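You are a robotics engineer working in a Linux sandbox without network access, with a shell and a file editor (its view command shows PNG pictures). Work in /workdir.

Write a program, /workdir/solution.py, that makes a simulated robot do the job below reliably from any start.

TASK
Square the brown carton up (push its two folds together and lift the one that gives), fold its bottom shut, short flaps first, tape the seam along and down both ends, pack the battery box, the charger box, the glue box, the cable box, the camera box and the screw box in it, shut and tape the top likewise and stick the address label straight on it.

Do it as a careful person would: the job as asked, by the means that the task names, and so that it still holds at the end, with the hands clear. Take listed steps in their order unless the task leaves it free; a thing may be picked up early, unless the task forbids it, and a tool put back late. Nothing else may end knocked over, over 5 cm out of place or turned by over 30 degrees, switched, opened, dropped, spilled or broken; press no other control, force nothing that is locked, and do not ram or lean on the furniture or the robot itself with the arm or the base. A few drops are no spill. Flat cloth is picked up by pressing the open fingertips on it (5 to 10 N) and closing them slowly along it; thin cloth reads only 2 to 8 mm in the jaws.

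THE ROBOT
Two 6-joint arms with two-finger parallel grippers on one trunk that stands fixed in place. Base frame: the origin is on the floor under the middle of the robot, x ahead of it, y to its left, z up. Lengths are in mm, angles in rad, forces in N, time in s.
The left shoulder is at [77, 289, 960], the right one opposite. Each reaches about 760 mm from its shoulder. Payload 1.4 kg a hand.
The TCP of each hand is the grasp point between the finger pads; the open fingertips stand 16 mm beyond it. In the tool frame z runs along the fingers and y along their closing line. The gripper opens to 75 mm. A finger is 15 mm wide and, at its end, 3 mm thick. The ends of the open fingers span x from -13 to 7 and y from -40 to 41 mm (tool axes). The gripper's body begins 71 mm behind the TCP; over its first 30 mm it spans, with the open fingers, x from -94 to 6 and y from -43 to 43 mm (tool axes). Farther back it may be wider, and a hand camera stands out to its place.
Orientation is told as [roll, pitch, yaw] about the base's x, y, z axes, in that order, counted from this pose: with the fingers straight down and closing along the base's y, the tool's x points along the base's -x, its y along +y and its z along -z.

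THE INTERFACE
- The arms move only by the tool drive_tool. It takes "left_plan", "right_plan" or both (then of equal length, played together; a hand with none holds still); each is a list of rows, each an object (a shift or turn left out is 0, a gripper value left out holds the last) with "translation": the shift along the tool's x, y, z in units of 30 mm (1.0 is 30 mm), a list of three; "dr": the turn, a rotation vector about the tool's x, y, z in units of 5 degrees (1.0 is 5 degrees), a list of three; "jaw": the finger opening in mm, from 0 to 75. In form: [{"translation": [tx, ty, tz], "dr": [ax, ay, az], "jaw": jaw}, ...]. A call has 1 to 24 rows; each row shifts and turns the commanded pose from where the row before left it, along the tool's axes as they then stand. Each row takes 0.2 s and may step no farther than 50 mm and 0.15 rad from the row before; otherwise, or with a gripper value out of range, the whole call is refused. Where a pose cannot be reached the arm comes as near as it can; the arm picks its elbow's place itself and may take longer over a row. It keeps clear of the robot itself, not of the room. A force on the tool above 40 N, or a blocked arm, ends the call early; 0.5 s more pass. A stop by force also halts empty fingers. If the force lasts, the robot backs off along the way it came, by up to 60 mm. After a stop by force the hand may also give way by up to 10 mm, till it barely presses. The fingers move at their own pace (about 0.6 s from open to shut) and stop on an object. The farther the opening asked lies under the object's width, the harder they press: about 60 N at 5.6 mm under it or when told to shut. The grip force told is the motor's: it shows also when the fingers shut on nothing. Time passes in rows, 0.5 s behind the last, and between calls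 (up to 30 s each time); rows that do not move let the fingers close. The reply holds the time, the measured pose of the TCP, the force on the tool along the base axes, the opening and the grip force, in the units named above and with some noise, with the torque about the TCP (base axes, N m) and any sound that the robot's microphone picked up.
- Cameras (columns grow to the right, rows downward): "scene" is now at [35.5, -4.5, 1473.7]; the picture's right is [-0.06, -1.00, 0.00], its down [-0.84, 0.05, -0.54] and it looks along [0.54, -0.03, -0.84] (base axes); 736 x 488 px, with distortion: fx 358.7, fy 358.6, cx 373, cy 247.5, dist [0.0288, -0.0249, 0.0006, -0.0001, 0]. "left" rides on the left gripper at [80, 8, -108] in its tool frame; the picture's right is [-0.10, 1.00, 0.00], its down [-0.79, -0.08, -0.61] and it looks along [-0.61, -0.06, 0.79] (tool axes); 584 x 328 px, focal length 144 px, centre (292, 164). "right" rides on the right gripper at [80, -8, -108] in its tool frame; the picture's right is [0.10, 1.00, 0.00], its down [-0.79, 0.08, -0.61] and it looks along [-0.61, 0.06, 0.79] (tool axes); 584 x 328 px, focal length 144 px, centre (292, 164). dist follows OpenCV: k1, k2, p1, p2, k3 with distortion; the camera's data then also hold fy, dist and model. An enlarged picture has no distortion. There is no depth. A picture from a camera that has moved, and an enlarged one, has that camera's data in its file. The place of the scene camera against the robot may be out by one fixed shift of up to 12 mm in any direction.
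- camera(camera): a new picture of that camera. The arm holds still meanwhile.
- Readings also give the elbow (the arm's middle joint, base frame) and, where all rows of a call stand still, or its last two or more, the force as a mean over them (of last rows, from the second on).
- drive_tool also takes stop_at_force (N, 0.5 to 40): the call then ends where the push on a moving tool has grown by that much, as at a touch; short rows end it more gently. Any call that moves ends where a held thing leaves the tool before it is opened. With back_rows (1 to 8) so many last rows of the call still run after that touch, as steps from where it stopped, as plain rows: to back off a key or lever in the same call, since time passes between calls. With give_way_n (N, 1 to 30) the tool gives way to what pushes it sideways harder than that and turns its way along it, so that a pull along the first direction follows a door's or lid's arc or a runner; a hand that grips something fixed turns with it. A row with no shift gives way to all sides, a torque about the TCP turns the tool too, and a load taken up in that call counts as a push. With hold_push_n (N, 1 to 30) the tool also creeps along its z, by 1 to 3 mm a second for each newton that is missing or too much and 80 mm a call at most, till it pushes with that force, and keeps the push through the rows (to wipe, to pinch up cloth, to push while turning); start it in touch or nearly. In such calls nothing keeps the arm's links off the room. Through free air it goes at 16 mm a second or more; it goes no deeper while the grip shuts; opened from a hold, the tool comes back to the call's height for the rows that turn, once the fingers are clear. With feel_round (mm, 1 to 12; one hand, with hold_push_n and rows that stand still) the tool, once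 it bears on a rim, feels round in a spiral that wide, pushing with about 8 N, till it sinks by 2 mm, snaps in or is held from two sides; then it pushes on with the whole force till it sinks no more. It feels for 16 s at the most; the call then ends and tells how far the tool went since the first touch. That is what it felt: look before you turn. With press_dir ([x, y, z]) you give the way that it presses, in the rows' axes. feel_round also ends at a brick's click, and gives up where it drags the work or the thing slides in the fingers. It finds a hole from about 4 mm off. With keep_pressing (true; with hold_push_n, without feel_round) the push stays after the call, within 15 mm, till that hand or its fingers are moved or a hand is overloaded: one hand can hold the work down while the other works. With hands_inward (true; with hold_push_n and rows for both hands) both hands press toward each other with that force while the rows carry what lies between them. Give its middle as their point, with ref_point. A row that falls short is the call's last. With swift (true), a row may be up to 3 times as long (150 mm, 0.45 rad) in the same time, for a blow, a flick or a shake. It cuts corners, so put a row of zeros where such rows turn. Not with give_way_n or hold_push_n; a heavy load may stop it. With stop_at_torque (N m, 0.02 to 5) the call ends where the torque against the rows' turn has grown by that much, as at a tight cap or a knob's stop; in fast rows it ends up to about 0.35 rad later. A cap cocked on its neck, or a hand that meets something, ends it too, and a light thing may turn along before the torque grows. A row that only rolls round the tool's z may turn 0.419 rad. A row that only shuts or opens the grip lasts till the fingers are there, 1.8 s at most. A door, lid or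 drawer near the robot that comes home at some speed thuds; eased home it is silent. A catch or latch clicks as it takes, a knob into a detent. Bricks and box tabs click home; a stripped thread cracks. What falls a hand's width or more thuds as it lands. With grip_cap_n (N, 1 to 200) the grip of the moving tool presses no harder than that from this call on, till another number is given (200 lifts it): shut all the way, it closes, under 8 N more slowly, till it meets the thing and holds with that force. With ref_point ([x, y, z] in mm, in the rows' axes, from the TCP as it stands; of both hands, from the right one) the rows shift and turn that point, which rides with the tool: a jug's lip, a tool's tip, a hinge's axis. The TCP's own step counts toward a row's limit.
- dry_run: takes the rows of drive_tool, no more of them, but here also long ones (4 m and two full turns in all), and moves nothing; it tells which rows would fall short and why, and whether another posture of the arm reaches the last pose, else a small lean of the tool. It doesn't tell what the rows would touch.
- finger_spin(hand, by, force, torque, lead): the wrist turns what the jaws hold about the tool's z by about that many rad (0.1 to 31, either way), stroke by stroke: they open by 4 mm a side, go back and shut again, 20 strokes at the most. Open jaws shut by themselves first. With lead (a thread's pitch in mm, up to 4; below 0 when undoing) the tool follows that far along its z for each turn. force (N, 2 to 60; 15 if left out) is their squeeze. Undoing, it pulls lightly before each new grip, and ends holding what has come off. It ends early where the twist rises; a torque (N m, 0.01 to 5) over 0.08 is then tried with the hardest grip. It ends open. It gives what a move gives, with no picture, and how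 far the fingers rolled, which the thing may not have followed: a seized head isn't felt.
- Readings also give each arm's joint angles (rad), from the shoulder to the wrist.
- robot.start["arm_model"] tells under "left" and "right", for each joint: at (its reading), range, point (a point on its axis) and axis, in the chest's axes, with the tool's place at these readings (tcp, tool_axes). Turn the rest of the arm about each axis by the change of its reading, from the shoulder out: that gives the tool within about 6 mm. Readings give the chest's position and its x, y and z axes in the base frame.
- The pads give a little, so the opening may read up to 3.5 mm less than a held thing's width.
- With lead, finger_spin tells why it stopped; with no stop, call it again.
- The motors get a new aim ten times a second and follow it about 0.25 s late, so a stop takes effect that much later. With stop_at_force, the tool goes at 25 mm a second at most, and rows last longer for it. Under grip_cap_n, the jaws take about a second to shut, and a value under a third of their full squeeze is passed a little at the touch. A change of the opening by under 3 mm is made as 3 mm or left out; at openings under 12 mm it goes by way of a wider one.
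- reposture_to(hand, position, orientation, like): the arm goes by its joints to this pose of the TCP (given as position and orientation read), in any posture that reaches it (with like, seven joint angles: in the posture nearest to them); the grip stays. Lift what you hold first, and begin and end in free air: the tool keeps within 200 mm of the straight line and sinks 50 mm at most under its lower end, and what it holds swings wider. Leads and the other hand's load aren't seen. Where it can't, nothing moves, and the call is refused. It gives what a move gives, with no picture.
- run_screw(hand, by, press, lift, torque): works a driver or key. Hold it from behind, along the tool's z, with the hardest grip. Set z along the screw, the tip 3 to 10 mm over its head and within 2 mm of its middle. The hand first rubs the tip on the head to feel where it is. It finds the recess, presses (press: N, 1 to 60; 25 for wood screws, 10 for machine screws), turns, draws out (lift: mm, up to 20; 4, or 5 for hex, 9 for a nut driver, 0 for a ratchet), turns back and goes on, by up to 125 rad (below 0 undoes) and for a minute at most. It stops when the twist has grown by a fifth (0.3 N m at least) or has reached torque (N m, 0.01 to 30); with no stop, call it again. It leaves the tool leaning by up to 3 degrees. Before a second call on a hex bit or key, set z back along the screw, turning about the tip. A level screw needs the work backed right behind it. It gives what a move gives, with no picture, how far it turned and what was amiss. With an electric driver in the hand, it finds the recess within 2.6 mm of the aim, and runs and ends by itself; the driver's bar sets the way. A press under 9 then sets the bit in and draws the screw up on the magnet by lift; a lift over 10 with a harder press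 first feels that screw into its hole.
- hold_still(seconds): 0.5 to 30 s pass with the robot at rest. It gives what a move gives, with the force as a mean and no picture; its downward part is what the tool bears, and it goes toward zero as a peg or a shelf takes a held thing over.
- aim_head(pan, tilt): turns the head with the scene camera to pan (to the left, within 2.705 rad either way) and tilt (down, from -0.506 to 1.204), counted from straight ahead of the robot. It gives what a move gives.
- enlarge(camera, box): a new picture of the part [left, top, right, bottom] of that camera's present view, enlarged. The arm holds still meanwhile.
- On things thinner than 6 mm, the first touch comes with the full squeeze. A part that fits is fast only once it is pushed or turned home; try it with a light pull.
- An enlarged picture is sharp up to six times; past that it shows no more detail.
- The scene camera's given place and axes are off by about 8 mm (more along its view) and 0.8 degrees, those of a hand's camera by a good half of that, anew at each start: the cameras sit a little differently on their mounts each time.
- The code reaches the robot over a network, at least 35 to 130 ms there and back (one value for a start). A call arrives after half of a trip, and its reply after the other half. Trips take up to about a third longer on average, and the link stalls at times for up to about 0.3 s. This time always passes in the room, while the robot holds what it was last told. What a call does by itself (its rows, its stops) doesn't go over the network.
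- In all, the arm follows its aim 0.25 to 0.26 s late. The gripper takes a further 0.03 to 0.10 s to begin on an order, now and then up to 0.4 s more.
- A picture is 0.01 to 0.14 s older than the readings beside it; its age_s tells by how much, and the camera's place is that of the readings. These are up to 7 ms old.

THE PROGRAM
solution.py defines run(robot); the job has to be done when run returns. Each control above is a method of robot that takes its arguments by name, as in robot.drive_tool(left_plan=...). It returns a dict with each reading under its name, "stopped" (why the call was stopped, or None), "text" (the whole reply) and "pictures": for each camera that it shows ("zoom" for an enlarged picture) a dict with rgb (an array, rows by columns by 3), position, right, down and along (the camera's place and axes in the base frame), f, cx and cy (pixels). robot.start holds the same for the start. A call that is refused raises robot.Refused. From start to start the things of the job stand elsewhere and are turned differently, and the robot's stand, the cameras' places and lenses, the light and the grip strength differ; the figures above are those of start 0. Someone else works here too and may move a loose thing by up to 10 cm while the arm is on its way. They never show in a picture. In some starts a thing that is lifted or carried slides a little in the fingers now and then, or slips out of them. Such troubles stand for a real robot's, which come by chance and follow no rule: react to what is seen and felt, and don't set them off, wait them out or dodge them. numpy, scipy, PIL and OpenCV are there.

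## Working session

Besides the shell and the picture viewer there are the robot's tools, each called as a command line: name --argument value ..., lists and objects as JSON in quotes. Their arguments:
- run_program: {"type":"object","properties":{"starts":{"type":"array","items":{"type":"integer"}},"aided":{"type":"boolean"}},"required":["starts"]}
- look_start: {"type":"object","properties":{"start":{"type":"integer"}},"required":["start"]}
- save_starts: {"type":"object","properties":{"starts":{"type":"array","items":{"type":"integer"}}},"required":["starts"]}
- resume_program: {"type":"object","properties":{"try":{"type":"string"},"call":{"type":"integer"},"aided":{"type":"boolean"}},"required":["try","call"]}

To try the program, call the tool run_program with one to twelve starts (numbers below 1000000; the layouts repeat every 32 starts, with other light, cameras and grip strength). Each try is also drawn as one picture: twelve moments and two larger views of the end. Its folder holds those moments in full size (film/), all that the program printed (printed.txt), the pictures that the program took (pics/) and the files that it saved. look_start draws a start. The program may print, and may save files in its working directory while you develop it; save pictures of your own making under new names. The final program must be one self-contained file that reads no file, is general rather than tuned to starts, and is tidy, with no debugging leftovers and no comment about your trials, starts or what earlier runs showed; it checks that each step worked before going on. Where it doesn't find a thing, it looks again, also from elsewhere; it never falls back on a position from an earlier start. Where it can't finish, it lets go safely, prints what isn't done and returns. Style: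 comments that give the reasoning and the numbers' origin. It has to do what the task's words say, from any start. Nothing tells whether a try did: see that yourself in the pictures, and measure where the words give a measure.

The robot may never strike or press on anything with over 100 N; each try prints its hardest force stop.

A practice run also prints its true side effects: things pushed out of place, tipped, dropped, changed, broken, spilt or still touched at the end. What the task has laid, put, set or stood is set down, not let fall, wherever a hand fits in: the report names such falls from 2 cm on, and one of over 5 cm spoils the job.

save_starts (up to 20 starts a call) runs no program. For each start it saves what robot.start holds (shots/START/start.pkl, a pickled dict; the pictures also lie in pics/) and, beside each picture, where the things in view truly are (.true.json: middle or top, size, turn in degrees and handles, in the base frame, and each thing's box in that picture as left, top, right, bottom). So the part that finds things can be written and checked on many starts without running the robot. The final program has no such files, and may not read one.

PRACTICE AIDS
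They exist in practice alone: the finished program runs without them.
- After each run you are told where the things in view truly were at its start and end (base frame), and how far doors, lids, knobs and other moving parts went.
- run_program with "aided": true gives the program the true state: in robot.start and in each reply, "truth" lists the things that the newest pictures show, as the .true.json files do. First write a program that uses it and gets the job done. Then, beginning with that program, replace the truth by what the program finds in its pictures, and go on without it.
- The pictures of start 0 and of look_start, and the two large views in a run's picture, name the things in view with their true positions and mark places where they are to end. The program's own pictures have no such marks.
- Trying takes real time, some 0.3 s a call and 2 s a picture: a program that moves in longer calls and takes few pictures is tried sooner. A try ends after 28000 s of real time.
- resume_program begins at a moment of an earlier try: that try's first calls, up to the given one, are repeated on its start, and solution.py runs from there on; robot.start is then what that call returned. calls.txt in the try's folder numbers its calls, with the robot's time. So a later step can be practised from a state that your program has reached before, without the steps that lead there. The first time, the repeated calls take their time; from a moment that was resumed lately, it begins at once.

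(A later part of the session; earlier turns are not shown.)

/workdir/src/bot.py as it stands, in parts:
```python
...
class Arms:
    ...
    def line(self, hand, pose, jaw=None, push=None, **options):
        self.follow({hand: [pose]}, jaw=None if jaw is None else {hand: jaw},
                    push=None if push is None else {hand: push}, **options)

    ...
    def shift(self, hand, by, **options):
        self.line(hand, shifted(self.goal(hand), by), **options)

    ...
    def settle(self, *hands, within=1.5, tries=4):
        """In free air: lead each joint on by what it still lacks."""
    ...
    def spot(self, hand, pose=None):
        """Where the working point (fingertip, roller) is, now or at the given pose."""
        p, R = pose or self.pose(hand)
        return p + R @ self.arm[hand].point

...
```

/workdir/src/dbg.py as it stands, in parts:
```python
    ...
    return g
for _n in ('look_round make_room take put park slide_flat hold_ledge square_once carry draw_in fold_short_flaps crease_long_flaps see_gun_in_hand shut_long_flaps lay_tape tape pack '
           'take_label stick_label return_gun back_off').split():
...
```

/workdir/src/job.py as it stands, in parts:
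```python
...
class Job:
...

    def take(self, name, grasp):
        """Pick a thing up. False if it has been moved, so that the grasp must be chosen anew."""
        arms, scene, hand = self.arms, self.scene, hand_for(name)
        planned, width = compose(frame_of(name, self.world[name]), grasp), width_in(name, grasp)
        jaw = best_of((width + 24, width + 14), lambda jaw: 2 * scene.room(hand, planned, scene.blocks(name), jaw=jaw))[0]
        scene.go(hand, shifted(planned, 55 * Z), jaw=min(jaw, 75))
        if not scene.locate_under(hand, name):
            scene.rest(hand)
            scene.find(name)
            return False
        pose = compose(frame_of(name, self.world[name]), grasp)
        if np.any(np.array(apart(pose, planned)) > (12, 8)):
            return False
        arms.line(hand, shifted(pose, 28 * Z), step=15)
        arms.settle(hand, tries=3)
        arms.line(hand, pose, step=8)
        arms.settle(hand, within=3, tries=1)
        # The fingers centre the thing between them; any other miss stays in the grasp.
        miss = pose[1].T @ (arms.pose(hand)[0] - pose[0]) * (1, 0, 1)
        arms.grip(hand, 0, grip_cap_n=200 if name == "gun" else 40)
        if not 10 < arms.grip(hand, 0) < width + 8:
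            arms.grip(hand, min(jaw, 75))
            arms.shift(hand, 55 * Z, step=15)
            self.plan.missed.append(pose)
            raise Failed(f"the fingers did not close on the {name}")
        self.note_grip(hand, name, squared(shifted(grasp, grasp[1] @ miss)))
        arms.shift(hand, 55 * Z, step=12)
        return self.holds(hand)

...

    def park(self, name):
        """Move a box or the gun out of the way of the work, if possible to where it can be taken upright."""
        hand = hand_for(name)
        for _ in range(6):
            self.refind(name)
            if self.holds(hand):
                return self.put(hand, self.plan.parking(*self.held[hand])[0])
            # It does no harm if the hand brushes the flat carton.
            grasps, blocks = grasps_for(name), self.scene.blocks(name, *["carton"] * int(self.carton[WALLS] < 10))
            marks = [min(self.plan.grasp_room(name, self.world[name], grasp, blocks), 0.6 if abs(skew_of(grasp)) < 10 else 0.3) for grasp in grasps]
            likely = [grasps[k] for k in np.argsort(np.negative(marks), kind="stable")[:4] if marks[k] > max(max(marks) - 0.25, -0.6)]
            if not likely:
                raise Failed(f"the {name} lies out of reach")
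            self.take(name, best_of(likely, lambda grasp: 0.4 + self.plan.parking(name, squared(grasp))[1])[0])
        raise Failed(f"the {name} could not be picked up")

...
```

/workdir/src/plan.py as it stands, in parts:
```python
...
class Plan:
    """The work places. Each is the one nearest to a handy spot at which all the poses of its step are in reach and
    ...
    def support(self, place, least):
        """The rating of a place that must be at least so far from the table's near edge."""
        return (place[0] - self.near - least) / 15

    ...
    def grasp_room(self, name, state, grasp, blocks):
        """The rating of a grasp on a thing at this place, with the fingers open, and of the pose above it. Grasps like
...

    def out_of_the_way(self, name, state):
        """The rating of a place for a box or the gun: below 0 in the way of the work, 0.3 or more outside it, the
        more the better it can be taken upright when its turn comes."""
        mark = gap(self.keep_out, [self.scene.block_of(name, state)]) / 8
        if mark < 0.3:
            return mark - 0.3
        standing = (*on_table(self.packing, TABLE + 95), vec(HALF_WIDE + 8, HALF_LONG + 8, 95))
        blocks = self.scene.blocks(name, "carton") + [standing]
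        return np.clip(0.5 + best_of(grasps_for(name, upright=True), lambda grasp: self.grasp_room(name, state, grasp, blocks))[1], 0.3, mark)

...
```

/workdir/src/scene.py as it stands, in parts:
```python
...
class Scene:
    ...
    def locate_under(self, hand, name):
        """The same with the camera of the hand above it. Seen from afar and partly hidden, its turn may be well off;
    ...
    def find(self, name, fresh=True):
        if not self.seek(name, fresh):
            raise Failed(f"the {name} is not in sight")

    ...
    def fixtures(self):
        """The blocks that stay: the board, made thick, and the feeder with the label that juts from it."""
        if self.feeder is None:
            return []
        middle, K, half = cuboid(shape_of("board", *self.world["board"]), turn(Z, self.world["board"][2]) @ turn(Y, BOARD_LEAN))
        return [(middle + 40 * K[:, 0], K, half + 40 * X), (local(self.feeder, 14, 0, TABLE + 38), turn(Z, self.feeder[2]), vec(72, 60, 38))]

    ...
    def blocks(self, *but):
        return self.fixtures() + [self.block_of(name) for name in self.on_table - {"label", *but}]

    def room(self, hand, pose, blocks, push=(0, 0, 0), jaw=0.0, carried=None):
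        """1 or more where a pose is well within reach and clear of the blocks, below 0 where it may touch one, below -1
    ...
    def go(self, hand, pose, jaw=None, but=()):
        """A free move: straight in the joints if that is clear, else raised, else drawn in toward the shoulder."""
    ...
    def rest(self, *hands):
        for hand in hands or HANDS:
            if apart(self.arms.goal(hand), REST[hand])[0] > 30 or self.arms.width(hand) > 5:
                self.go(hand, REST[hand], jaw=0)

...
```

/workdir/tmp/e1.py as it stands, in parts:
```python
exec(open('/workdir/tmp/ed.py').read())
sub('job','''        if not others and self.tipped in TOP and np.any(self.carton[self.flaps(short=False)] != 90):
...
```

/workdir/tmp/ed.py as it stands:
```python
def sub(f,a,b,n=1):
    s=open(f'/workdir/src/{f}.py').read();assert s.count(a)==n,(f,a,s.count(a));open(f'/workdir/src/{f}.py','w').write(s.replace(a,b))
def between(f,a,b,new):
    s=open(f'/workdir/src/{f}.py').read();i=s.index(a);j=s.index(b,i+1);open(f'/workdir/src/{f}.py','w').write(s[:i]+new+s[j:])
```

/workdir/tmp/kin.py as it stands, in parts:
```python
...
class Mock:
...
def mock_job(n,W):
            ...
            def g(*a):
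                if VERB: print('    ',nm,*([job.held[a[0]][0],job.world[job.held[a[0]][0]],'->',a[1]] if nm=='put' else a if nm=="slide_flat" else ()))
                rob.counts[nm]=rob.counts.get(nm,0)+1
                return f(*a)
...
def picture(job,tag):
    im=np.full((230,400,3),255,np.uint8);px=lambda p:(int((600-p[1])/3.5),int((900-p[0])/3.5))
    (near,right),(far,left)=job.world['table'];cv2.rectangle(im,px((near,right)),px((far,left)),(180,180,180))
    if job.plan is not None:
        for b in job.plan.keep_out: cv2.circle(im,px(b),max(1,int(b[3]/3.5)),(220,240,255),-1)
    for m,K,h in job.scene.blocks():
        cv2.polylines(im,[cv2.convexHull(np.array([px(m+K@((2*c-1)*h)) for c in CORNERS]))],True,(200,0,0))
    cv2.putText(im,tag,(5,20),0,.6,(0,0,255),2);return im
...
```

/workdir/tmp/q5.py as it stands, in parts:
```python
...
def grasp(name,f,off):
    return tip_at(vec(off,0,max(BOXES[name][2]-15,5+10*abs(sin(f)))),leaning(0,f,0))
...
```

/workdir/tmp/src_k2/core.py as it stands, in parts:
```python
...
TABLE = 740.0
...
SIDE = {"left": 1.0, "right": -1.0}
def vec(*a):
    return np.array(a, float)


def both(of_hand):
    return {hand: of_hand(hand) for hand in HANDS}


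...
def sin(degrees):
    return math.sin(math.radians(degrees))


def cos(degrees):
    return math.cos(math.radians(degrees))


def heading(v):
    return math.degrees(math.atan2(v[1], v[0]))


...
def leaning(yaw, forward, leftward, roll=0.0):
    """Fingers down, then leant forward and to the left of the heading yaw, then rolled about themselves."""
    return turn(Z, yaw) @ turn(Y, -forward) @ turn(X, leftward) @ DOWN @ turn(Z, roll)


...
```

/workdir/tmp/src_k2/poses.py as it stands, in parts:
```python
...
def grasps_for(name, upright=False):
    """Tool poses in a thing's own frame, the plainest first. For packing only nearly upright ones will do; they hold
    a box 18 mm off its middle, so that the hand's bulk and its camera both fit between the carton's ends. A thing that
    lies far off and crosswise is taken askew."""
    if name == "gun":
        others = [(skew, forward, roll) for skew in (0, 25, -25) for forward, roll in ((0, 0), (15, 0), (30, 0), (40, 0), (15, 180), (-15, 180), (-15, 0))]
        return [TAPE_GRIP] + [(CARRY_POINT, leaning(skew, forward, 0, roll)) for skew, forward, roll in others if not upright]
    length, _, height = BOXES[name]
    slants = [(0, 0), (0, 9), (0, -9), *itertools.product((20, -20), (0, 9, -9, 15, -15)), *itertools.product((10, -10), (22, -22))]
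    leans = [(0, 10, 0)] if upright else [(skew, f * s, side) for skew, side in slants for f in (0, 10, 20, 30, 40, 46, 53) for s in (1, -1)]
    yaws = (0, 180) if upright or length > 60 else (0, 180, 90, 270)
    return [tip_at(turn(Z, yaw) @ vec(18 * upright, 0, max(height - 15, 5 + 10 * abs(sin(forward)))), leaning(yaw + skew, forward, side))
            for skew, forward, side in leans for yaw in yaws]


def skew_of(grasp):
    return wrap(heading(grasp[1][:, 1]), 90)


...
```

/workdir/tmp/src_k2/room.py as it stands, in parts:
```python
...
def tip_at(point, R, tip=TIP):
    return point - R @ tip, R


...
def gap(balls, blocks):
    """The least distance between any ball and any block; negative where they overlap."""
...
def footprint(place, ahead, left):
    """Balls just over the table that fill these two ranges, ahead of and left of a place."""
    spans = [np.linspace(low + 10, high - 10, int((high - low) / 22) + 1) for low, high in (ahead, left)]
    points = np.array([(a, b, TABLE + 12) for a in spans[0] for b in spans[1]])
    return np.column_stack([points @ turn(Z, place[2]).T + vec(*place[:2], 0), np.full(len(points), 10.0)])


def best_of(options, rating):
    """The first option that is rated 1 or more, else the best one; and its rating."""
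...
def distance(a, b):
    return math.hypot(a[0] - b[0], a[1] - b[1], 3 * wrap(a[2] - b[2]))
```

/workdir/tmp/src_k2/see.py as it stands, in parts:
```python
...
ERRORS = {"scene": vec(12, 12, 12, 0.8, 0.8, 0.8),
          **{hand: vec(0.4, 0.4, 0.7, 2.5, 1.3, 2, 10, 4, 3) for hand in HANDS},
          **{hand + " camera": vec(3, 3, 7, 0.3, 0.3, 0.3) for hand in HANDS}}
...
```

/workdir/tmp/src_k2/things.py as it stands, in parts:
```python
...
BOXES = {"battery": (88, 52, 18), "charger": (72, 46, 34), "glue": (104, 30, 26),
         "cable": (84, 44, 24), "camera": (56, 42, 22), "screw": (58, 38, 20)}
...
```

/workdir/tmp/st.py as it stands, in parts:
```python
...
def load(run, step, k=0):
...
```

```bash
cd /workdir && F='s/  +/ /g; s/\[ /[/g; s/ P\[[^]]*\]//; s/ tilt 0 @[0-9]+//; s/\| roller.*//'; for r in 15 30 28; do echo == $r; grep -B12 'EXC take' runs/099_start$r/log.txt | sed -E "$F" | cut -c1-130 | head -28; done
```

```text
== 15
[133 219] m16 l:[620 112 804] lag[2 0 0] w71 
[134 219] FIT cable 0.99 [134] [624.5 111.6 74.7] | true [618.0, 113.0, 752.0] -106.0
[135 220] m2 l:[622 111 779] lag[2 0 -2] w71 
[136 221] m1 l:[619 115 770] lag[5 -3 7] w71 
[137 222] m1 l:[623 111 775] lag[1 0 2] w71 
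[138 223] m1 l:[626 112 780] lag[-2 0 -3] w71 
[139 224] m4 l:[624 111 754] lag[1 1 -5] w71 
[140 225] m1 l:[623 111 753] lag[1 0 -4] w71 
[141 228] m1 l:[640 107 762] lag[-16 5 -13] w0 
[142 229] m1 l:[640 106 762] lag[-15 6 -13] w0 
[143 230] m1 l:[633 108 755] lag[-9 3 -6] w71 
[144 231] m4 l:[626 112 809] lag[-2 0 -5] w71 
[144 231] EXC take Failed('the fingers did not close on the cable')
--
[157 261] m3 l:[657 104 802] lag[5 2 2] w75 
[158 261] FIT cable 0.94 [158] [663.5 105.2 -93.4] | true [658.0, 107.0, 752.0] -93.0
[159 262] m2 l:[659 104 778] lag[5 2 -1] w75 
[160 263] m1 l:[656 106 767] lag[8 -1 10] w75 
[161 264] m1 l:[658 106 768] lag[6 -1 9] w75 
[162 265] m1 l:[665 104 782] lag[-2 1 -5] w75 
[163 266] m4 l:[662 104 754] lag[1 1 -5] w74 
[164 267] m1 l:[663 107 753] lag[1 -2 -4] w74 
[165 270] m1 l:[681 102 767] lag[-17 4 -18] w0 
[166 271] m1 l:[681 102 767] lag[-17 4 -18] w0 
[167 272] m1 l:[668 99 756] lag[-4 6 -7] w74 
[168 274] m5 l:[664 102 811] lag[-1 3 -7] w74 
[168 274] EXC take Failed('the fingers did not close on the cable')
== 30
[75 133] > park cable
[75 133] > take cable
[76 138] m19 l:[556 -37 802] lag[1 4 2] w61 
[77 138] FIT cable 1.00 [77] [560.1 -32.3 -86.4] | true [560.0, -31.0, 752.0] 93.0
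[78 139] m2 l:[558 -33 775] lag[2 1 2] w61 
[79 140] m1 l:[558 -32 775] lag[2 0 2] w61 
[80 140] m1 l:[559 -32 777] lag[1 0 0] w61 
[81 142] m4 l:[560 -33 752] lag[1 0 -3] w61 
[82 144] m1 l:[565 -34 755] lag[-5 2 -6] w0 
[83 145] m1 l:[565 -35 755] lag[-5 2 -6] w0 
[84 146] m1 l:[563 -33 751] lag[-3 1 -2] w61 
[85 148] m4 l:[563 -32 803] lag[-2 0 1] w61 
[85 148] EXC take Failed('the fingers did not close on the cable')
== 28
[59 116] m21 l:[641 -1 813] lag[2 2 1] w75 
[60 116] FIT charger 1.00 [60] [643.6 1.1 53.6] | true [634.0, 0.0, 757.0] -127.0
[61 118] m2 l:[640 0 783] lag[3 1 4] w75 
[62 118] m1 l:[645 -2 788] lag[-1 3 -1] w75 
[63 119] m1 l:[643 3 787] lag[1 -2 0] w75 
[64 120] m1 l:[642 2 785] lag[2 -1 2] w75 
[65 122] m4 l:[646 0 774] lag[-3 2 -15] w75 
[66 122] m1 l:[646 1 775] lag[-3 1 -16] w75 
[67 125] m1 l:[652 3 774] lag[-8 -2 -15] w0 
[68 126] m1 l:[652 3 774] lag[-8 -2 -15] w0 
[69 128] m1 l:[658 -8 785] lag[-15 9 -26] w74 
[70 129] m4 l:[643 2 811] lag[0 -1 3] w75 
[70 129] EXC take Failed('the fingers did not close on the charger')
```

```bash
cd /workdir && cat tmp/b5.py; cat tmp/kin.py; grep -n 'def leaning' -A8 src/core.py
```

```text
import sys
sys.argv=sys.argv[:1]
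exec(open('/workdir/tmp/kin.py').read().split("if __name__")[0])
WW=pickle.load(open('/workdir/tmp/worlds.pkl','rb'))
def one(n):
    rob,job=mock_job(n,WW[n]);job.look_round();s=''
    for name in BOXES:
        blocks=job.scene.fixtures()
        m=best_of(grasps_for(name),lambda g:job.plan.grasp_room(name,job.world[name],g,blocks))[1]
        if m<1: s+=f' {name} {np.round(job.world[name])} {m:.1f}'
    return f'{n}{s}' if s else ''
import multiprocessing as mp
for s in mp.Pool(2).imap(one,range(32)):
    if s: print(s)
"""kinematic mock of the whole job: kin.py [-v] N.."""
exec(open('/workdir/tmp/v2.py').read())
def reach(h,p,R): return slack(joints_for(h,p,R))
import copy,traceback
from scipy.spatial.transform import Rotation as Rot
VERB='-v' in sys.argv
class Mock:
    class Refused(Exception): pass
    def __init__(s,n):
        s.start=pickle.load(open(f'/workdir/shots/{n%32}/start.pkl','rb'))
        s.r=dict(s.start);s.n=0;s.rows=0;s.pics=0;s.worst={}
        s.P={h:read_pose(s.start,h) for h in HANDS}
    def note(s,key,val):
        k=(s.step,key)
        if val<s.worst.get(k,(1e9,))[0]: s.worst[k]=(val,s.where())
    def where(s):
        return '>'.join(f.name for f in traceback.extract_stack() if f.name in vars(Job) and f.name not in('attempt','__init__'))
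    def drive_tool(s,left_plan=None,right_plan=None,**k):
        s.n+=1;r=dict(s.r);job=s.job;s.rows+=len(left_plan or right_plan)
        for h,pl in (('left',left_plan),('right',right_plan)):
            if not pl: continue
            assert len(pl)<=24
            p,R=s.P[h]
            for i,row in enumerate(pl):
                t=np.array(row.get('translation',[0,0,0]))*30;d=np.radians(np.array(row.get('dr',[0,0,0]))*5)
                assert np.linalg.norm(t)<=50 and np.linalg.norm(d)<=.15,(t,d)
                p=p+R@t;R=R@from_rotvec(d)
                if 'jaw' in row:
                    r[h+'_width']=row['jaw']
                    fr=[f for f in sys._current_frames().values()][0]
                    while fr and fr.f_code.co_name!='take': fr=fr.f_back
                    if row['jaw']==0 and fr and hand_for(fr.f_locals['name'])==h: r[h+'_width']=fr.f_locals['width']-2
                s.note(h+' reach',reach(h,p,R)*100)
                s.note(h+' stand',gap_to_stand(h,(p,R)))
            s.P[h]=(p,R)
            a=job.arms.arm[h];q=joints_for(h,p,R)
            q=a.q
            pp,RR=pose_for(h,q)
            r[h+'_joint angles']=list(np.insert(q,2,0))
            r[h+'_position']=list(pp);r[h+'_orientation']=list(Rot.from_matrix(RR@DOWN.T).as_euler('xyz'))
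        r["sound"]="rip";s.r=r;return r
    def reposture_to(s,**k): return s.r
    def hold_still(s,seconds): s.rows+=seconds*5;return s.r
def mock_job(n,W):
    rob=Mock(n);rob.step='';job=Job(rob);rob.job=job;sc=job.scene
    def pic(*a,**k): rob.pics+=1
    def survey():
        sc.rest();job.world.update(copy.deepcopy({k:v for k,v in W.items() if k not in ERRORS}));sc.on_table={'carton','gun','label',*BOXES};sc.feeder=job.world['label'][:3]
        for hand in HANDS:
            mirror=vec(SIDE[hand],1,SIDE[hand],SIDE[hand])
            for (x,y,z),lean in SURVEY: sc.go(hand,tip_at(vec(x,y if hand=='left' else -y-80,z),leaning(*mirror*lean)))
            sc.rest(hand)
    sc.survey=survey;sc.look=sc.look_closer=sc.aim=sc.see_carton=pic;sc.sees_tape=sc.sees_inside=lambda top:True;sc.locate=lambda *a,**k:not(sys._getframe(1).f_code.co_name=='on_feeder' and job.arms.width('left')<5)
    if n>=32:
        rng=np.random.default_rng(n);N=lambda *sd:rng.normal(size=len(sd))*sd
        sv=sc.survey
        def survey2():
            sv();sh=np.r_[N(6,6),0]
            for k in ('carton','gun','label',*BOXES): job.world[k]=job.world[k]+np.r_[sh[:2],np.zeros(len(job.world[k])-2)]
            job.world['board']=job.world['board']+sh;job.world['table']=job.world['table']+sh[:2];sc.feeder=job.world['label'][:3]
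            for h in HANDS: job.world[h]=N(.4,.3,.3,1.5,1.5,2,3,3,2)+np.r_[0,0,0,-1.5,0,0,sh];job.arms.arm[h].calibrate(job.world[h])
        sc.survey=survey2;last={}
        def jitter(name,sd):
            st=job.world[name]
            if name not in last or np.any(last[name][:3]!=st[:3]): st=st+np.r_[N(*sd),np.zeros(len(st)-len(sd))]
            job.world[name]=last[name]=st
        loc=sc.locate
        def locate(name,*a,**k):
            if name=='slip': job.world['slip']=N(3,1,4,.5,1.5,1)
            elif name=='carton': jitter(name,(4,4,1.5))
            elif name!='label': jitter(name,(3,3,1))
            return loc() if name!='label' else not(sys._getframe(1).f_code.co_name=='on_feeder' and job.arms.width('left')<5)
        sc.locate=locate;sc.see_carton=lambda *a:jitter('carton',(4,4,1.5))
        lt=job.lay_tape
        def lay_tape():
            lt();job.expect(slice(3),job.carton[:3]+(3,3,2)+N(3,3,1.5))
        job.lay_tape=lay_tape
    play=job.arms.play
    def checked(paths,**k):
        A=job.arms;wh=rob.where()
        for i in range(len(next(iter(paths.values())))):
            B={h:arm_balls(h,paths[h][i] if h in paths else A.goal(h),A.width(h),A.arm[h].carried) for h in HANDS}
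            rob.note('arms',gap_between(*(np.delete(B[h],range(len(B[h])-12-len(A.arm[h].carried),len(B[h])-12),0) for h in HANDS))-25)
            for h in paths:
                if 'take_label' not in wh: rob.note(h+' fixtures',gap(B[h],sc.fixtures()))
                for name in sc.on_table-{'carton','label'}:
                    if not wh.endswith('take') and not wh.endswith('put'): rob.note(h+' '+name,gap(B[h],[sc.block_of(name)]))
                if 'carton' in sc.on_table and sys._getframe(1).f_code.co_name=='go' and not sys._getframe(1).f_locals['but']: rob.note(h+' carton',gap(B[h],[sc.block_of('carton')]))
        play(paths,**k)
    job.arms.play=checked
    for nm in ("put","slide_flat","carry"):
        def wrapf(f,nm):
            def g(*a):
                if VERB: print('    ',nm,*([job.held[a[0]][0],job.world[job.held[a[0]][0]],'->',a[1]] if nm=='put' else a if nm=="slide_flat" else ()))
                rob.counts[nm]=rob.counts.get(nm,0)+1
                return f(*a)
            return g
        setattr(job,nm,wrapf(getattr(job,nm),nm))
    rob.counts={}
    return rob,job
def picture(job,tag):
    im=np.full((230,400,3),255,np.uint8);px=lambda p:(int((600-p[1])/3.5),int((900-p[0])/3.5))
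    (near,right),(far,left)=job.world['table'];cv2.rectangle(im,px((near,right)),px((far,left)),(180,180,180))
    if job.plan is not None:
        for b in job.plan.keep_out: cv2.circle(im,px(b),max(1,int(b[3]/3.5)),(220,240,255),-1)
    for m,K,h in job.scene.blocks():
        cv2.polylines(im,[cv2.convexHull(np.array([px(m+K@((2*c-1)*h)) for c in CORNERS]))],True,(200,0,0))
    cv2.putText(im,tag,(5,20),0,.6,(0,0,255),2);return im
def go(n):
    W=pickle.load(open('/workdir/tmp/worlds.pkl','rb'))[n%32];rob,job=mock_job(n,W);t0=time.time();out=[];ims=[];times=[]
    for name,step in job.steps()+[("gun back",job.return_gun),("free",job.free_hands)]:
        rob.step=name;t1=time.time()
        if VERB: print(name)
        try: step()
        except Failed as e: out.append(f'  FAILED {name}: {e} in '+'>'.join(f.name for f in traceback.extract_tb(e.__traceback__)));break
        finally:
            if name in('look round','make room'): ims.append(picture(job,str(n)))
            if time.time()-t1>12: times.append(f'{name} {time.time()-t1:.0f}s')
    p=job.plan
    head=f'{n}({n%32}): {rob.counts}' if n>=32 else f'{n}: near {p.near:.0f} tip {p.tipping} tape {p.taping} pack {p.packing} sq {p.squaring} {rob.counts} calls {rob.n} pics {rob.pics} T {rob.rows*.2+rob.n*.6:.0f} cpu {time.time()-t0:.0f} {times}'
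    low={}
    for (st,key),(v,wh) in rob.worst.items():
        if v<((-3 if n>=32 else 1) if 'reach' in key else -6 if n>=32 else -2) and v<low.get((key,wh),(99,))[0]: low[key,wh]=(v,st)
    out+=[f'  {key} {v:.0f} {wh} ({st})' for (key,wh),(v,st) in low.items()]
    return '\n'.join([head]+out),np.hstack(ims) if len(ims)==2 else np.hstack(ims*2)
if __name__=='__main__':
    import multiprocessing as mp
    N=[int(a) for a in sys.argv[1:] if a.isdigit()] or list(pickle.load(open('/workdir/tmp/worlds.pkl','rb')));ims=[]
    for text,im in (mp.Pool(2).imap(go,N) if len(N)>1 else map(go,N)): print(text,flush=True);ims.append(im)
    ims+=[ims[0]*0]*(len(ims)%2);cv2.imwrite('/workdir/tmp/t.png',np.vstack([np.hstack(ims[i:i+2]) for i in range(0,len(ims),2)]))
55:def leaning(yaw, forward, leftward, roll=0.0):
56-    """Fingers down, then leant forward and to the left of the heading yaw, then rolled about themselves."""
57-    return turn(Z, yaw) @ turn(Y, -forward) @ turn(X, leftward) @ DOWN @ turn(Z, roll)
58-
59-
60-def compose(pose, inner):
61-    """A pose given in the frame of another."""
62-    return pose[0] + pose[1] @ inner[0], pose[1] @ inner[1]
63-
```

```bash
cd /workdir && cat > tmp/e2.py <<'E'
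exec(open('/workdir/tmp/ed.py').read())
sub('poses','''    slants = [(0, 0), (0, 9), (0, -9), *itertools.product((20, -20), (0, 9, -9, 15, -15)), *itertools.product((10, -10), (22, -22))]
''','''    # Leant farther to the side, the higher finger would pass over the box.
    slants = itertools.product((0, 20, -20), (0, 9, -9))
''')
sub('poses','''def skew_of(grasp):''','''def drawing_pose(name, place, lean, above=0.0):
    """The left fingertip on the middle of a box's top."""
    return tip_at(vec(*place[:2], TABLE + BOXES[name][2] + above), leaning(heading(place - SHOULDER["left"]), lean, 0, 75))


def skew_of(grasp):''')
sub('plan','''    def out_of_the_way(self, name, state):''','''    def drawing(self, name):
        """The nearest place to which a fingertip can drag a box so that it is easy to take, the hand's lean, and their rating."""
        start, blocks, (length, width, _) = self.scene.world[name], self.scene.blocks(name), BOXES[name]
        plain = [grasp for grasp in grasps_for(name) if abs(grasp[1][0, 1] * grasp[1][1, 1]) + abs(grasp[1][2, 1]) < 0.01][:16]

        def lean_for(end):
            return best_of((20, 35, 50, 60, 70), lambda lean: min(self.scene.room("left", drawing_pose(name, place, lean, above), blocks)
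                                                                   for place in (start, end) for above in (0, 35)))

        def rating(end):
            swept = np.vstack([footprint(place, (-length / 2, length / 2), (-width / 2, width / 2)) for place in np.linspace(start, end, 7)[1:]])
            mark = min(0.5 + gap(swept, blocks) / 8, self.support(end, 50), (self.scene.world["table"][1][1] - 50 - end[1]) / 15)
            if mark < 0:
                return mark - 2
            return min(mark, lean_for(end)[1], best_of(plain, lambda grasp: self.grasp_room(name, end, grasp, blocks))[1])

        end, mark = best_of([start + far * vec(cos(way), sin(way), 0) for far in range(40, 241, 40) for way in range(0, 360, 20)], rating)
        return end, lean_for(end)[0], mark

    def out_of_the_way(self, name, state):''')
sub('job','''    def park(self, name):''','''    def draw_near(self, name, end, lean):
        """A fingertip presses on the box with 3 N and takes it along."""
        arms, scene, start = self.arms, self.scene, self.world[name]
        scene.go("left", drawing_pose(name, start, lean, 35), jaw=0)
        if not self.still_there("left", name) or distance(start, self.world[name]) > 30:
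            return
        start = self.world[name]
        arms.line("left", drawing_pose(name, start, lean, 12), step=12)
        arms.settle("left", within=2, tries=3)
        arms.line("left", drawing_pose(name, start, lean), push=-3 * Z, step=4)
        arms.line("left", drawing_pose(name, end, lean), step=8)
        arms.shift("left", 35 * Z, push=0 * Z, step=9)
        self.world[name] = vec(*arms.spot("left")[:2], start[2])
        self.still_there("left", name)

    def park(self, name):''')
sub('job','''            marks = [min(self.plan.grasp_room(name, self.world[name], grasp, blocks), 0.6 if abs(skew_of(grasp)) < 10 else 0.3) for grasp in grasps]
''','''            marks = [min(self.plan.grasp_room(name, self.world[name], grasp, blocks), 0.6) - 0.3 * (abs(skew_of(grasp)) > 10) for grasp in grasps]
            if name in BOXES and max(marks) < 0.25:
                end, lean, mark = self.plan.drawing(name)
                if mark > max(max(marks) + 0.2, -0.5):
                    self.draw_near(name, end, lean)
                    continue
''')
sub('job','''        if not scene.locate_under(hand, name):
            scene.rest(hand)
            scene.find(name)
            return False
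''','''        if not self.still_there(hand, name):
            return False
''')
sub('job','''    def take(self, name, grasp):''','''    def still_there(self, hand, name):
        """Whether the hand sees the thing under it; if not, someone has moved it and it is sought anew."""
        if self.scene.locate_under(hand, name):
            return True
        self.scene.rest(hand)
        self.scene.find(name)
        return False

    def take(self, name, grasp):''')
E
python3 tmp/e2.py; grep -n 'SHOULDER\|60, 300\|def heading' -A1 src/*.py | cut -c1-170
```

```text
src/core.py:39:def heading(v):
src/core.py-40-    return math.degrees(math.atan2(v[1], v[0]))
--
src/core.py:89:    w = p - R @ TCP_FROM_WRIST - vec(60, 300 * SIDE[hand], 960)
src/core.py-90-    yaw = math.atan2(w[1], w[0])
--
src/core.py:133:    return vec(60, 300 * SIDE[hand], 960) + A @ w + R @ TCP_FROM_WRIST, R
src/core.py-134-
--
src/job.py:219:            facing = heading(way[2] - vec(60, 300 * SIDE[hand], 0))
src/job.py-220-            return [tip_at(point, leaning(facing, option[1], 0, 60 * SIDE[hand])) for point in way]
--
src/poses.py:103:    return tip_at(vec(*place[:2], TABLE + BOXES[name][2] + above), leaning(heading(place - SHOULDER["left"]), lean, 0, 75))
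src/poses.py-104-
--
src/room.py:42:    elbow, wrist = vec(60, 300 * SIDE[hand], 960) + 20 * swung @ X + upper, pose[0] - pose[1] @ TCP_FROM_WRIST
src/room.py-43-    links = [(*(elbow - upper * t), 50) for t in (0.25, 0.5, 0.75, 1)] + [(*(elbow + forearm * t), 50 - 10 * t) for t in (0, 0.25, 0.5, 0.75, 1)]
```

```bash
cd /workdir && sed -n 1,151p src/core.py
```

```text
import contextlib
import functools
import itertools
import math

import cv2
import numpy as np
from scipy.linalg import block_diag
from scipy.spatial.transform import Rotation

TABLE = 740.0
X, Y, Z = np.eye(3)
DOWN = np.diag([-1.0, 1.0, -1.0])
LEVEL = np.column_stack([-Z, Y, X])
HANDS = ("left", "right")
SIDE = {"left": 1.0, "right": -1.0}


def vec(*a):
    return np.array(a, float)


def both(of_hand):
    return {hand: of_hand(hand) for hand in HANDS}


def unit(v):
    return np.asarray(v, float) / np.linalg.norm(v)


def sin(degrees):
    return math.sin(math.radians(degrees))


def cos(degrees):
    return math.cos(math.radians(degrees))


def heading(v):
    return math.degrees(math.atan2(v[1], v[0]))


def turn(axis, degrees):
    return from_rotvec(axis * math.radians(degrees))


def rotvec(R):
    return Rotation.from_matrix(R).as_rotvec()


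def from_rotvec(v):
    return cv2.Rodrigues(np.asarray(v, float))[0]


def leaning(yaw, forward, leftward, roll=0.0):
    """Fingers down, then leant forward and to the left of the heading yaw, then rolled about themselves."""
    return turn(Z, yaw) @ turn(Y, -forward) @ turn(X, leftward) @ DOWN @ turn(Z, roll)


def compose(pose, inner):
    """A pose given in the frame of another."""
    return pose[0] + pose[1] @ inner[0], pose[1] @ inner[1]


def inverse(pose):
    return -pose[1].T @ pose[0], pose[1].T


def shifted(pose, by):
    return pose[0] + by, pose[1]


def wrap(degrees, period=360.0):
    return (degrees + period / 2) % period - period / 2


# The middle of the fingertips' ends, and their corner on the camera's side, in the tool frame.
TIP, TIP_CORNER = vec(-3, 0, 16), vec(7, 0, 16)
# Link lengths and joint ranges as robot.start["arm_model"] gives them.
UPPER, FORE, FORE_BEND = 264.0, math.hypot(245, 60), math.atan2(60, 245)
WRIST_LINK, TCP_FROM_WRIST = 74.0, vec(44.0, 0.0, 166.3)
LOW = np.array([-2.583, -1.536, 0.035, -1.536, 0.035, -2.059])
HIGH = np.array([3.019, 2.059, 3.054, 1.536, 3.107, 2.059])


def joints_for(hand, p, R):
    """The six joint angles that put the TCP at this pose, elbow up; None beyond the arm's length."""
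    s = -SIDE[hand]
    w = p - R @ TCP_FROM_WRIST - vec(60, 300 * SIDE[hand], 960)
    yaw = math.atan2(w[1], w[0])
    M = from_rotvec(-yaw * Z) @ R
    z = M[:, 2]
    swing = math.asin(np.clip(z[1], -1, 1))
    best = None
    for flip in (0, 1):
        pitch = math.atan2(-z[2], z[0]) + flip * math.pi
        sw = swing if not flip else wrap(math.pi - swing, 2 * math.pi)
        rest = (from_rotvec(pitch * Y) @ from_rotvec(sw * Z)).T @ M
        roll = math.atan2(rest[2, 1], rest[1, 1])
        r = math.hypot(w[0], w[1]) - 20 - WRIST_LINK * math.cos(pitch)
        h = w[2] + WRIST_LINK * math.sin(pitch)
        d = math.hypot(r, h)
        c = (d * d - UPPER ** 2 - FORE ** 2) / (2 * UPPER * FORE)
        if abs(c) > 1:
            continue
        bend = math.acos(c)
        shoulder = math.atan2(r, h) - math.atan2(FORE * math.sin(bend), UPPER + FORE * math.cos(bend))
        elbow = bend + FORE_BEND
        wrist = wrap(pitch - shoulder - elbow + math.pi / 2, 2 * math.pi)
        q = np.array([s * yaw, shoulder, elbow, wrist, math.pi / 2 - s * sw, s * roll])
        if best is None or slack(q) > slack(best):
            best = q
    return best


def slack(q):
    """Distance (rad) of the tightest joint from its end. An elbow 0.4 rad from straight counts as at its end, as
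    beyond that the readings tell less well where the hand is; of the reach that it has left, 10 mm count as 0.1 rad."""
    if q is None:
        return -1.0
    stretch = (UPPER + FORE) * (math.cos(0.2) - math.cos((q[2] - FORE_BEND) / 2))
    return float(min((q - LOW).min(), (HIGH - q).min(), stretch / 100))


def pose_for(hand, q):
    s = -SIDE[hand]
    A = from_rotvec(s * q[0] * Z)
    pitch = q[1] + q[2] - math.pi / 2 + q[3]
    fore = q[1] + q[2] - FORE_BEND
    w = vec(20 + UPPER * math.sin(q[1]) + FORE * math.sin(fore) + WRIST_LINK * math.cos(pitch), 0,
            UPPER * math.cos(q[1]) + FORE * math.cos(fore) - WRIST_LINK * math.sin(pitch))
    R = A @ from_rotvec(pitch * Y) @ from_rotvec(s * (math.pi / 2 - q[4]) * Z) @ from_rotvec(s * q[5] * X) @ LEVEL
    return vec(60, 300 * SIDE[hand], 960) + A @ w + R @ TCP_FROM_WRIST, R


def read_pose(reply, hand):
    return np.array(reply[hand + "_position"], float), Rotation.from_euler("xyz", reply[hand + "_orientation"]).as_matrix() @ DOWN


def read_joints(reply, hand):
    return np.delete(np.array(reply[hand + "_joint angles"], float), 2)


def jacobian(hand, q):
    """Rows: TCP shift (m) and turn (rad) per rad of each joint."""
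    p, R = pose_for(hand, q)
    cols = []
    for dq in np.eye(6) * 1e-5:
        p1, R1 = pose_for(hand, q + dq)
        cols.append(np.r_[(p1 - p) / 1000, rotvec(R1 @ R.T)] / 1e-5)
    return np.array(cols).T
```

```bash
cd /workdir && cat > tmp/e3.py <<'E'
exec(open('/workdir/tmp/ed.py').read())
sub('core','''UPPER, FORE, FORE_BEND =''','''SHOULDER = both(lambda hand: vec(60, 300 * SIDE[hand], 960))
UPPER, FORE, FORE_BEND =''')
sub('core','vec(60, 300 * SIDE[hand], 960)\n    yaw','SHOULDER[hand]\n    yaw')
sub('core','return vec(60, 300 * SIDE[hand], 960) + A','return SHOULDER[hand] + A')
sub('job','vec(60, 300 * SIDE[hand], 0)','SHOULDER[hand]')
sub('room','vec(60, 300 * SIDE[hand], 960)','SHOULDER[hand]')
sub('plan','''        plain = [grasp for grasp in grasps_for(name) if abs(grasp[1][0, 1] * grasp[1][1, 1]) + abs(grasp[1][2, 1]) < 0.01][:16]
''','''        plain = grasps_for(name)[:16]
''')
E
python3 tmp/e3.py; sed -i 's/for nm in ("put","slide_flat","carry")/for nm in ("put","slide_flat","carry","draw_near")/; s/else a if nm=="slide_flat" else ()/else a if nm!="carry" else ()/' tmp/kin.py; sed -i "s/and not wh.endswith('put')/and not wh.endswith('put') and not wh.endswith('draw_near')/" tmp/kin.py; sed -i 's/carry draw_in/carry draw_near/' src/dbg.py; time OMP_NUM_THREADS=1 python3 -W ignore tmp/kin.py $(seq 32 63) | cut -c1-170
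```

```text
32(0): {'put': 9, 'slide_flat': 1, 'carry': 7}
  left fixtures -6 make_room>park>take (make room)
33(1): {'put': 8, 'slide_flat': 1, 'carry': 6}
34(2): {'put': 8, 'slide_flat': 1, 'carry': 6}
  left reach -6 tape>lay_tape>lay_tape (tape the bottom)
35(3): {'put': 9, 'slide_flat': 1, 'carry': 6}
36(4): {'put': 8, 'slide_flat': 1, 'carry': 7}
37(5): {'put': 9, 'slide_flat': 1, 'carry': 7}
38(6): {'put': 7, 'slide_flat': 1, 'carry': 6}
39(7): {'put': 8, 'slide_flat': 1, 'carry': 7}
40(8): {'put': 7, 'slide_flat': 1, 'carry': 6}
41(9): {'put': 6, 'slide_flat': 1, 'carry': 6}
42(10): {'put': 8, 'slide_flat': 1, 'carry': 7}
43(11): {'put': 6, 'slide_flat': 1, 'carry': 7}
44(12): {'put': 8, 'slide_flat': 1, 'carry': 6}
45(13): {'put': 8, 'slide_flat': 1, 'carry': 7}
46(14): {'put': 10, 'slide_flat': 1, 'carry': 7}
47(15): {'put': 9, 'slide_flat': 1, 'carry': 7}
48(16): {'put': 7, 'slide_flat': 1, 'carry': 6}
49(17): {'put': 7, 'carry': 6}
50(18): {'put': 10, 'slide_flat': 1, 'carry': 7}
51(19): {'put': 7, 'slide_flat': 1, 'carry': 6}
52(20): {'put': 10, 'slide_flat': 4, 'carry': 8}
53(21): {'put': 7, 'slide_flat': 1, 'carry': 7}
54(22): {'put': 6, 'slide_flat': 1, 'carry': 6}
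55(23): {'put': 8, 'slide_flat': 2, 'carry': 6}
56(24): {'put': 9, 'slide_flat': 1, 'carry': 6}
  left reach -7 tape>lay_tape>lay_tape (tape the bottom)
57(25): {'put': 8, 'slide_flat': 1, 'carry': 6}
58(26): {'put': 7, 'slide_flat': 1, 'carry': 6}
59(27): {'put': 7, 'slide_flat': 1, 'carry': 6}
60(28): {'put': 1}
  FAILED make room: the charger lies out of reach in go>make_room>park
61(29): {'put': 6, 'slide_flat': 1, 'carry': 6}
62(30): {'put': 7, 'slide_flat': 1, 'carry': 6}
63(31): {'put': 9, 'slide_flat': 1, 'carry': 7}
  left reach -3 tape>lay_tape>lay_tape (tape the bottom)
real	5m47.022s
user	11m9.086s
sys	0m1.415s
```

```bash
cd /workdir && cat > tmp/b6.py <<'E'
import sys
NN=[int(a) for a in sys.argv[1:]] or range(32)
sys.argv=sys.argv[:1]
exec(open('/workdir/tmp/kin.py').read().split("if __name__")[0])
WW=pickle.load(open('/workdir/tmp/worlds.pkl','rb'))
def one(n):
    rob,job=mock_job(n,WW[n%32]);sc=job.scene
    job.world.update(copy.deepcopy({k:v for k,v in WW[n%32].items() if k not in ERRORS}));sc.on_table={'carton','gun','label',*BOXES};sc.feeder=job.world['label'][:3]
    job.plan=Plan.__new__(Plan);vars(job.plan).update(scene=sc,near=job.world['table'][0][0],missed=[]);s=''
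    for name in BOXES:
        blocks=sc.fixtures();G=grasps_for(name)
        marks=[min(job.plan.grasp_room(name,job.world[name],g,blocks),.6)-.3*(abs(skew_of(g))>10) for g in G];g=G[np.argmax(marks)]
        if max(marks)<.6:
            t0=time.time();e,l,m=job.plan.drawing(name)
            s+=f'\n {n} {name} {np.round(job.world[name])} {max(marks):.1f} skew {skew_of(g):.0f} lean {math.degrees(math.acos(-g[1][2,2])):.0f} side {math.degrees(math.asin(g[1][2,1])):.0f} | draw {np.round(e-job.world[name])} {l} {m:.1f} {time.time()-t0:.0f}s'
    return s[1:],picture(job,str(n)) if 0 else None
import multiprocessing as mp
for s,_ in mp.Pool(2).imap(one,NN):
    if s: print(s)
E
OMP_NUM_THREADS=1 python3 -W ignore tmp/b6.py
```

```text
 0 cable [ 577.   56. -111.] 0.3 skew -23 lean 22 side 8 | draw [-40.  69.   0.] 20 0.1 0s
 15 cable [ 618.  113. -106.] 0.3 skew -26 lean 41 side 7 | draw [-75.  27.   0.] 35 0.7 0s
 19 camera [667.  96.  61.] 0.4 skew 6 lean 41 side 7 | draw [-40. -69.   0.] 35 -2.4 0s
 20 camera [543. -86. -55.] 0.5 skew 6 lean 47 side 6 | draw [-153.  129.    0.] 35 0.2 0s
 26 glue [219. 195. -88.] 0.5 skew 6 lean 47 side -6 | draw [ 21. 118.   0.] 35 -2.3 0s
 28 charger [ 634.    0. -127.] -1.6 skew -27 lean 54 side -5 | draw [80.  0.  0.] 50 -2.1 0s
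 30 cable [560. -31.  93.] -0.1 skew 26 lean 47 side 6 | draw [ 7. 39.  0.] 35 -1.0 0s
 31 charger [ 671.  226. -136.] 0.3 skew -26 lean 41 side -7 | draw [-61.  51.   0.] 35 1.0 0s
```

```bash
cd /workdir && ls shots/28/pics; python3 -c "
from PIL import Image
import glob
c=Image.new('RGB',(1500,1000))
for i,n in enumerate((28,30,19,0)):
    a=Image.open(glob.glob(f'shots/{n}/pics/*scene.png')[0]).crop((120,40,570,340)).resize((750,500),Image.LANCZOS);c.paste(a,(750*(i%2),500*(i//2)))
c.save('tmp/t.png')"
```

```text
000_left.json
000_left.png
000_left.true.json
000_right.json
000_right.png
000_right.true.json
000_scene.json
000_scene.png
000_scene.true.json
```

View /workdir/tmp/t.png

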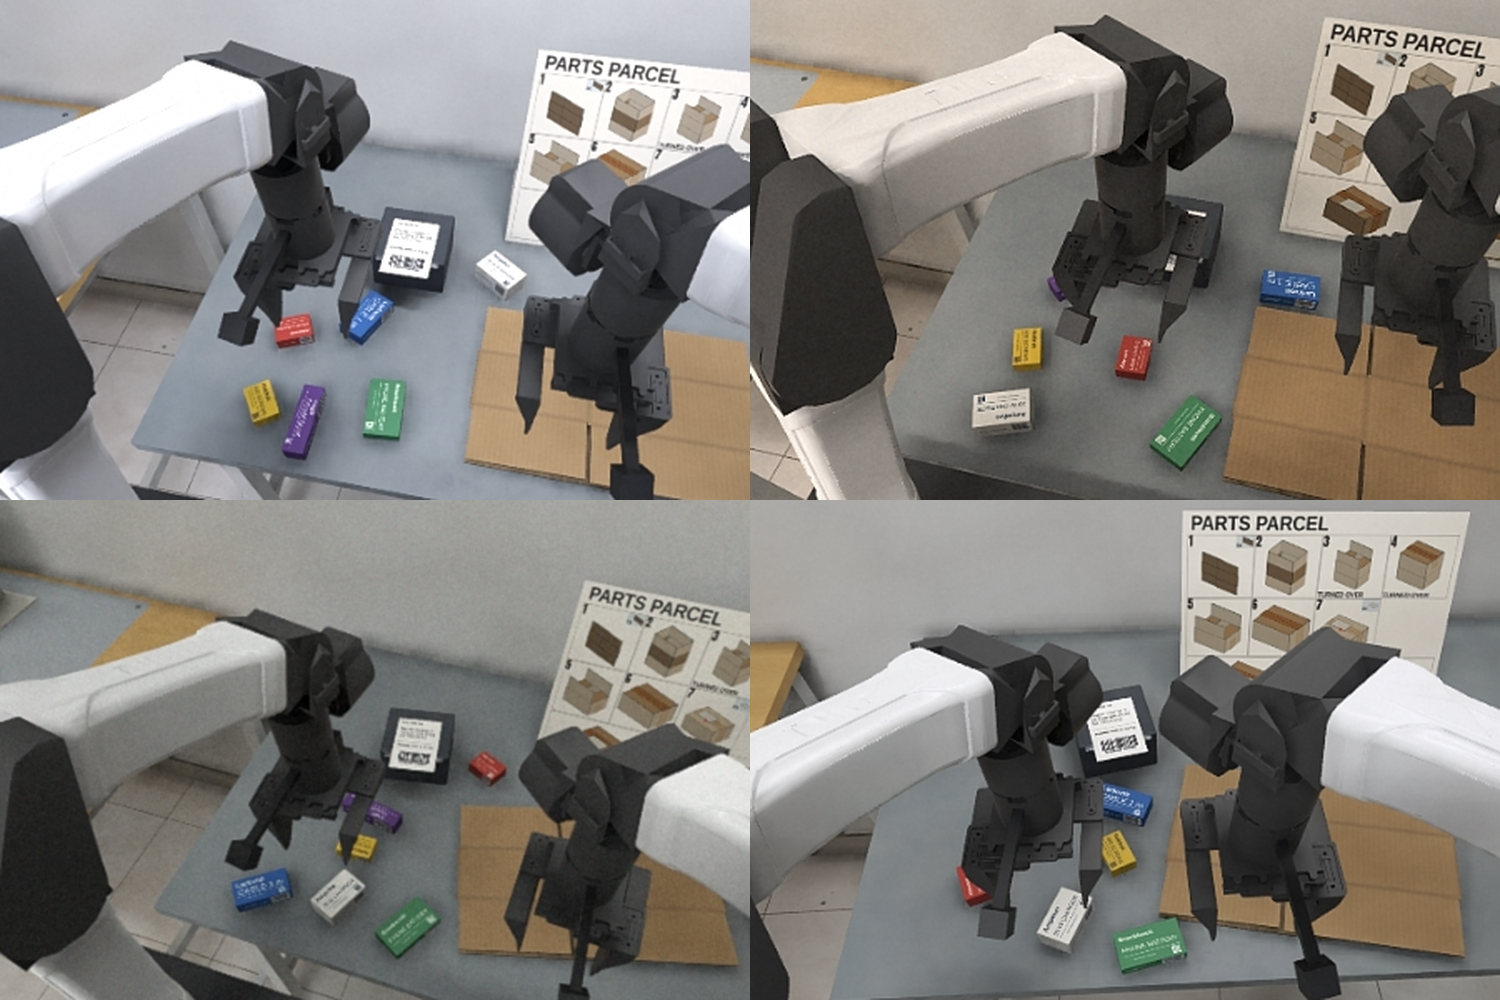

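```bash
cd /workdir && cat > tmp/e4.py <<'E'
exec(open('/workdir/tmp/ed.py').read())
between('plan','    def drawing(self, name):','    def out_of_the_way','''    def drawing(self, name):
        """The nearest place to which a fingertip can drag a box so that it is easy to take, the hand's lean, and their
        rating. On its way the box may nudge loose things by 25 mm."""
        scene, (length, width, _) = self.scene, BOXES[name]
        start, blocks, plain = scene.world[name], scene.blocks(name, "carton"), grasps_for(name)[:16]
        loose = [(middle, K, half - (25, 25, -100)) for middle, K, half in map(scene.block_of, scene.on_table - {name, "label"})]

        def lean_for(end):
            return best_of((20, 35, 50, 60, 70), lambda lean: min(scene.room("left", drawing_pose(name, place, lean, above), blocks)
                                                                   for place in (start, end) for above in (0, 35)))

        def rating(end):
            swept = np.vstack([footprint(place, (-length / 2, length / 2), (-width / 2, width / 2)) for place in np.linspace(start, end, 7)[1:]])
            mark = min(0.5 + gap(swept, scene.fixtures()) / 8, 0.3 + gap(swept, loose) / 35, self.support(end, 50), (scene.world["table"][1][1] - 50 - end[1]) / 15)
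            if mark < 0:
                return mark - 2
            return min(mark, lean_for(end)[1], best_of(plain, lambda grasp: self.grasp_room(name, end, grasp, blocks))[1])

        end, mark = best_of([start + far * vec(cos(way), sin(way), 0) for far in range(40, 241, 40) for way in range(0, 360, 10)], rating)
        return end, lean_for(end)[0], mark

''')
E
python3 tmp/e4.py; OMP_NUM_THREADS=1 python3 -W ignore tmp/b6.py 0 15 19 20 26 28 30 31
```

```text
 0 cable [ 577.   56. -111.] 0.3 skew -23 lean 22 side 8 | draw [-60. 104.   0.] 20 1.0 0s
 15 cable [ 618.  113. -106.] 0.3 skew -26 lean 41 side 7 | draw [-79.  14.   0.] 35 0.7 1s
 19 camera [667.  96.  61.] 0.4 skew 6 lean 41 side 7 | draw [-188.   68.    0.] 35 0.5 1s
 20 camera [543. -86. -55.] 0.5 skew 6 lean 47 side 6 | draw [-123.  103.    0.] 35 1.0 1s
 26 glue [219. 195. -88.] 0.5 skew 6 lean 47 side -6 | draw [26. 31.  0.] 35 -2.0 1s
 28 charger [ 634.    0. -127.] -1.6 skew -27 lean 54 side -5 | draw [-173.  100.    0.] 35 0.7 1s
 30 cable [560. -31.  93.] -0.1 skew 26 lean 47 side 6 | draw [-77.  92.   0.] 35 0.2 1s
 31 charger [ 671.  226. -136.] 0.3 skew -26 lean 41 side -7 | draw [-51.  61.   0.] 35 1.0 0s
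```

```bash
cd /workdir && python3 - <<'E'
exec(open('/workdir/tmp/ed.py').read())
sub('job','max(marks) < 0.25:','max(marks) < 0.35:')
sub('job','if mark > max(max(marks) + 0.2, -0.5):','if mark > max(*marks, -0.5):')
E
cat tmp/x_a.py | head -30; OMP_NUM_THREADS=1 python3 -W ignore tmp/kin.py 60 62 | cut -c1-170; ./mk.sh src/dbg.py tmp/x_a.py
```

```text
_sg=Job.see_gun_in_hand
def see_gun_in_hand(self):
    r=_sg(self);self.scene.look('scene');WATCH[:]=[watch_roller];return r
Job.see_gun_in_hand=see_gun_in_hand
_put=Job.put
def put(self,*a):
    WATCH[:]=[];_put(self,*a)
Job.put=put
_tp=Scene.sees_tape
def sees_tape(self,top):
    r=_tp(self,top);log('TAPE',r);return r
Scene.sees_tape=sees_tape
_fs=Job.fold
def fold(self,*a):
    _fs(self,*a);log('FOLDED',true_of('carton'))
Job.fold=fold
60(28): {'put': 6, 'draw_near': 1, 'slide_flat': 1, 'carry': 6}
62(30): {'put': 7, 'draw_near': 1, 'slide_flat': 1, 'carry': 6}
```

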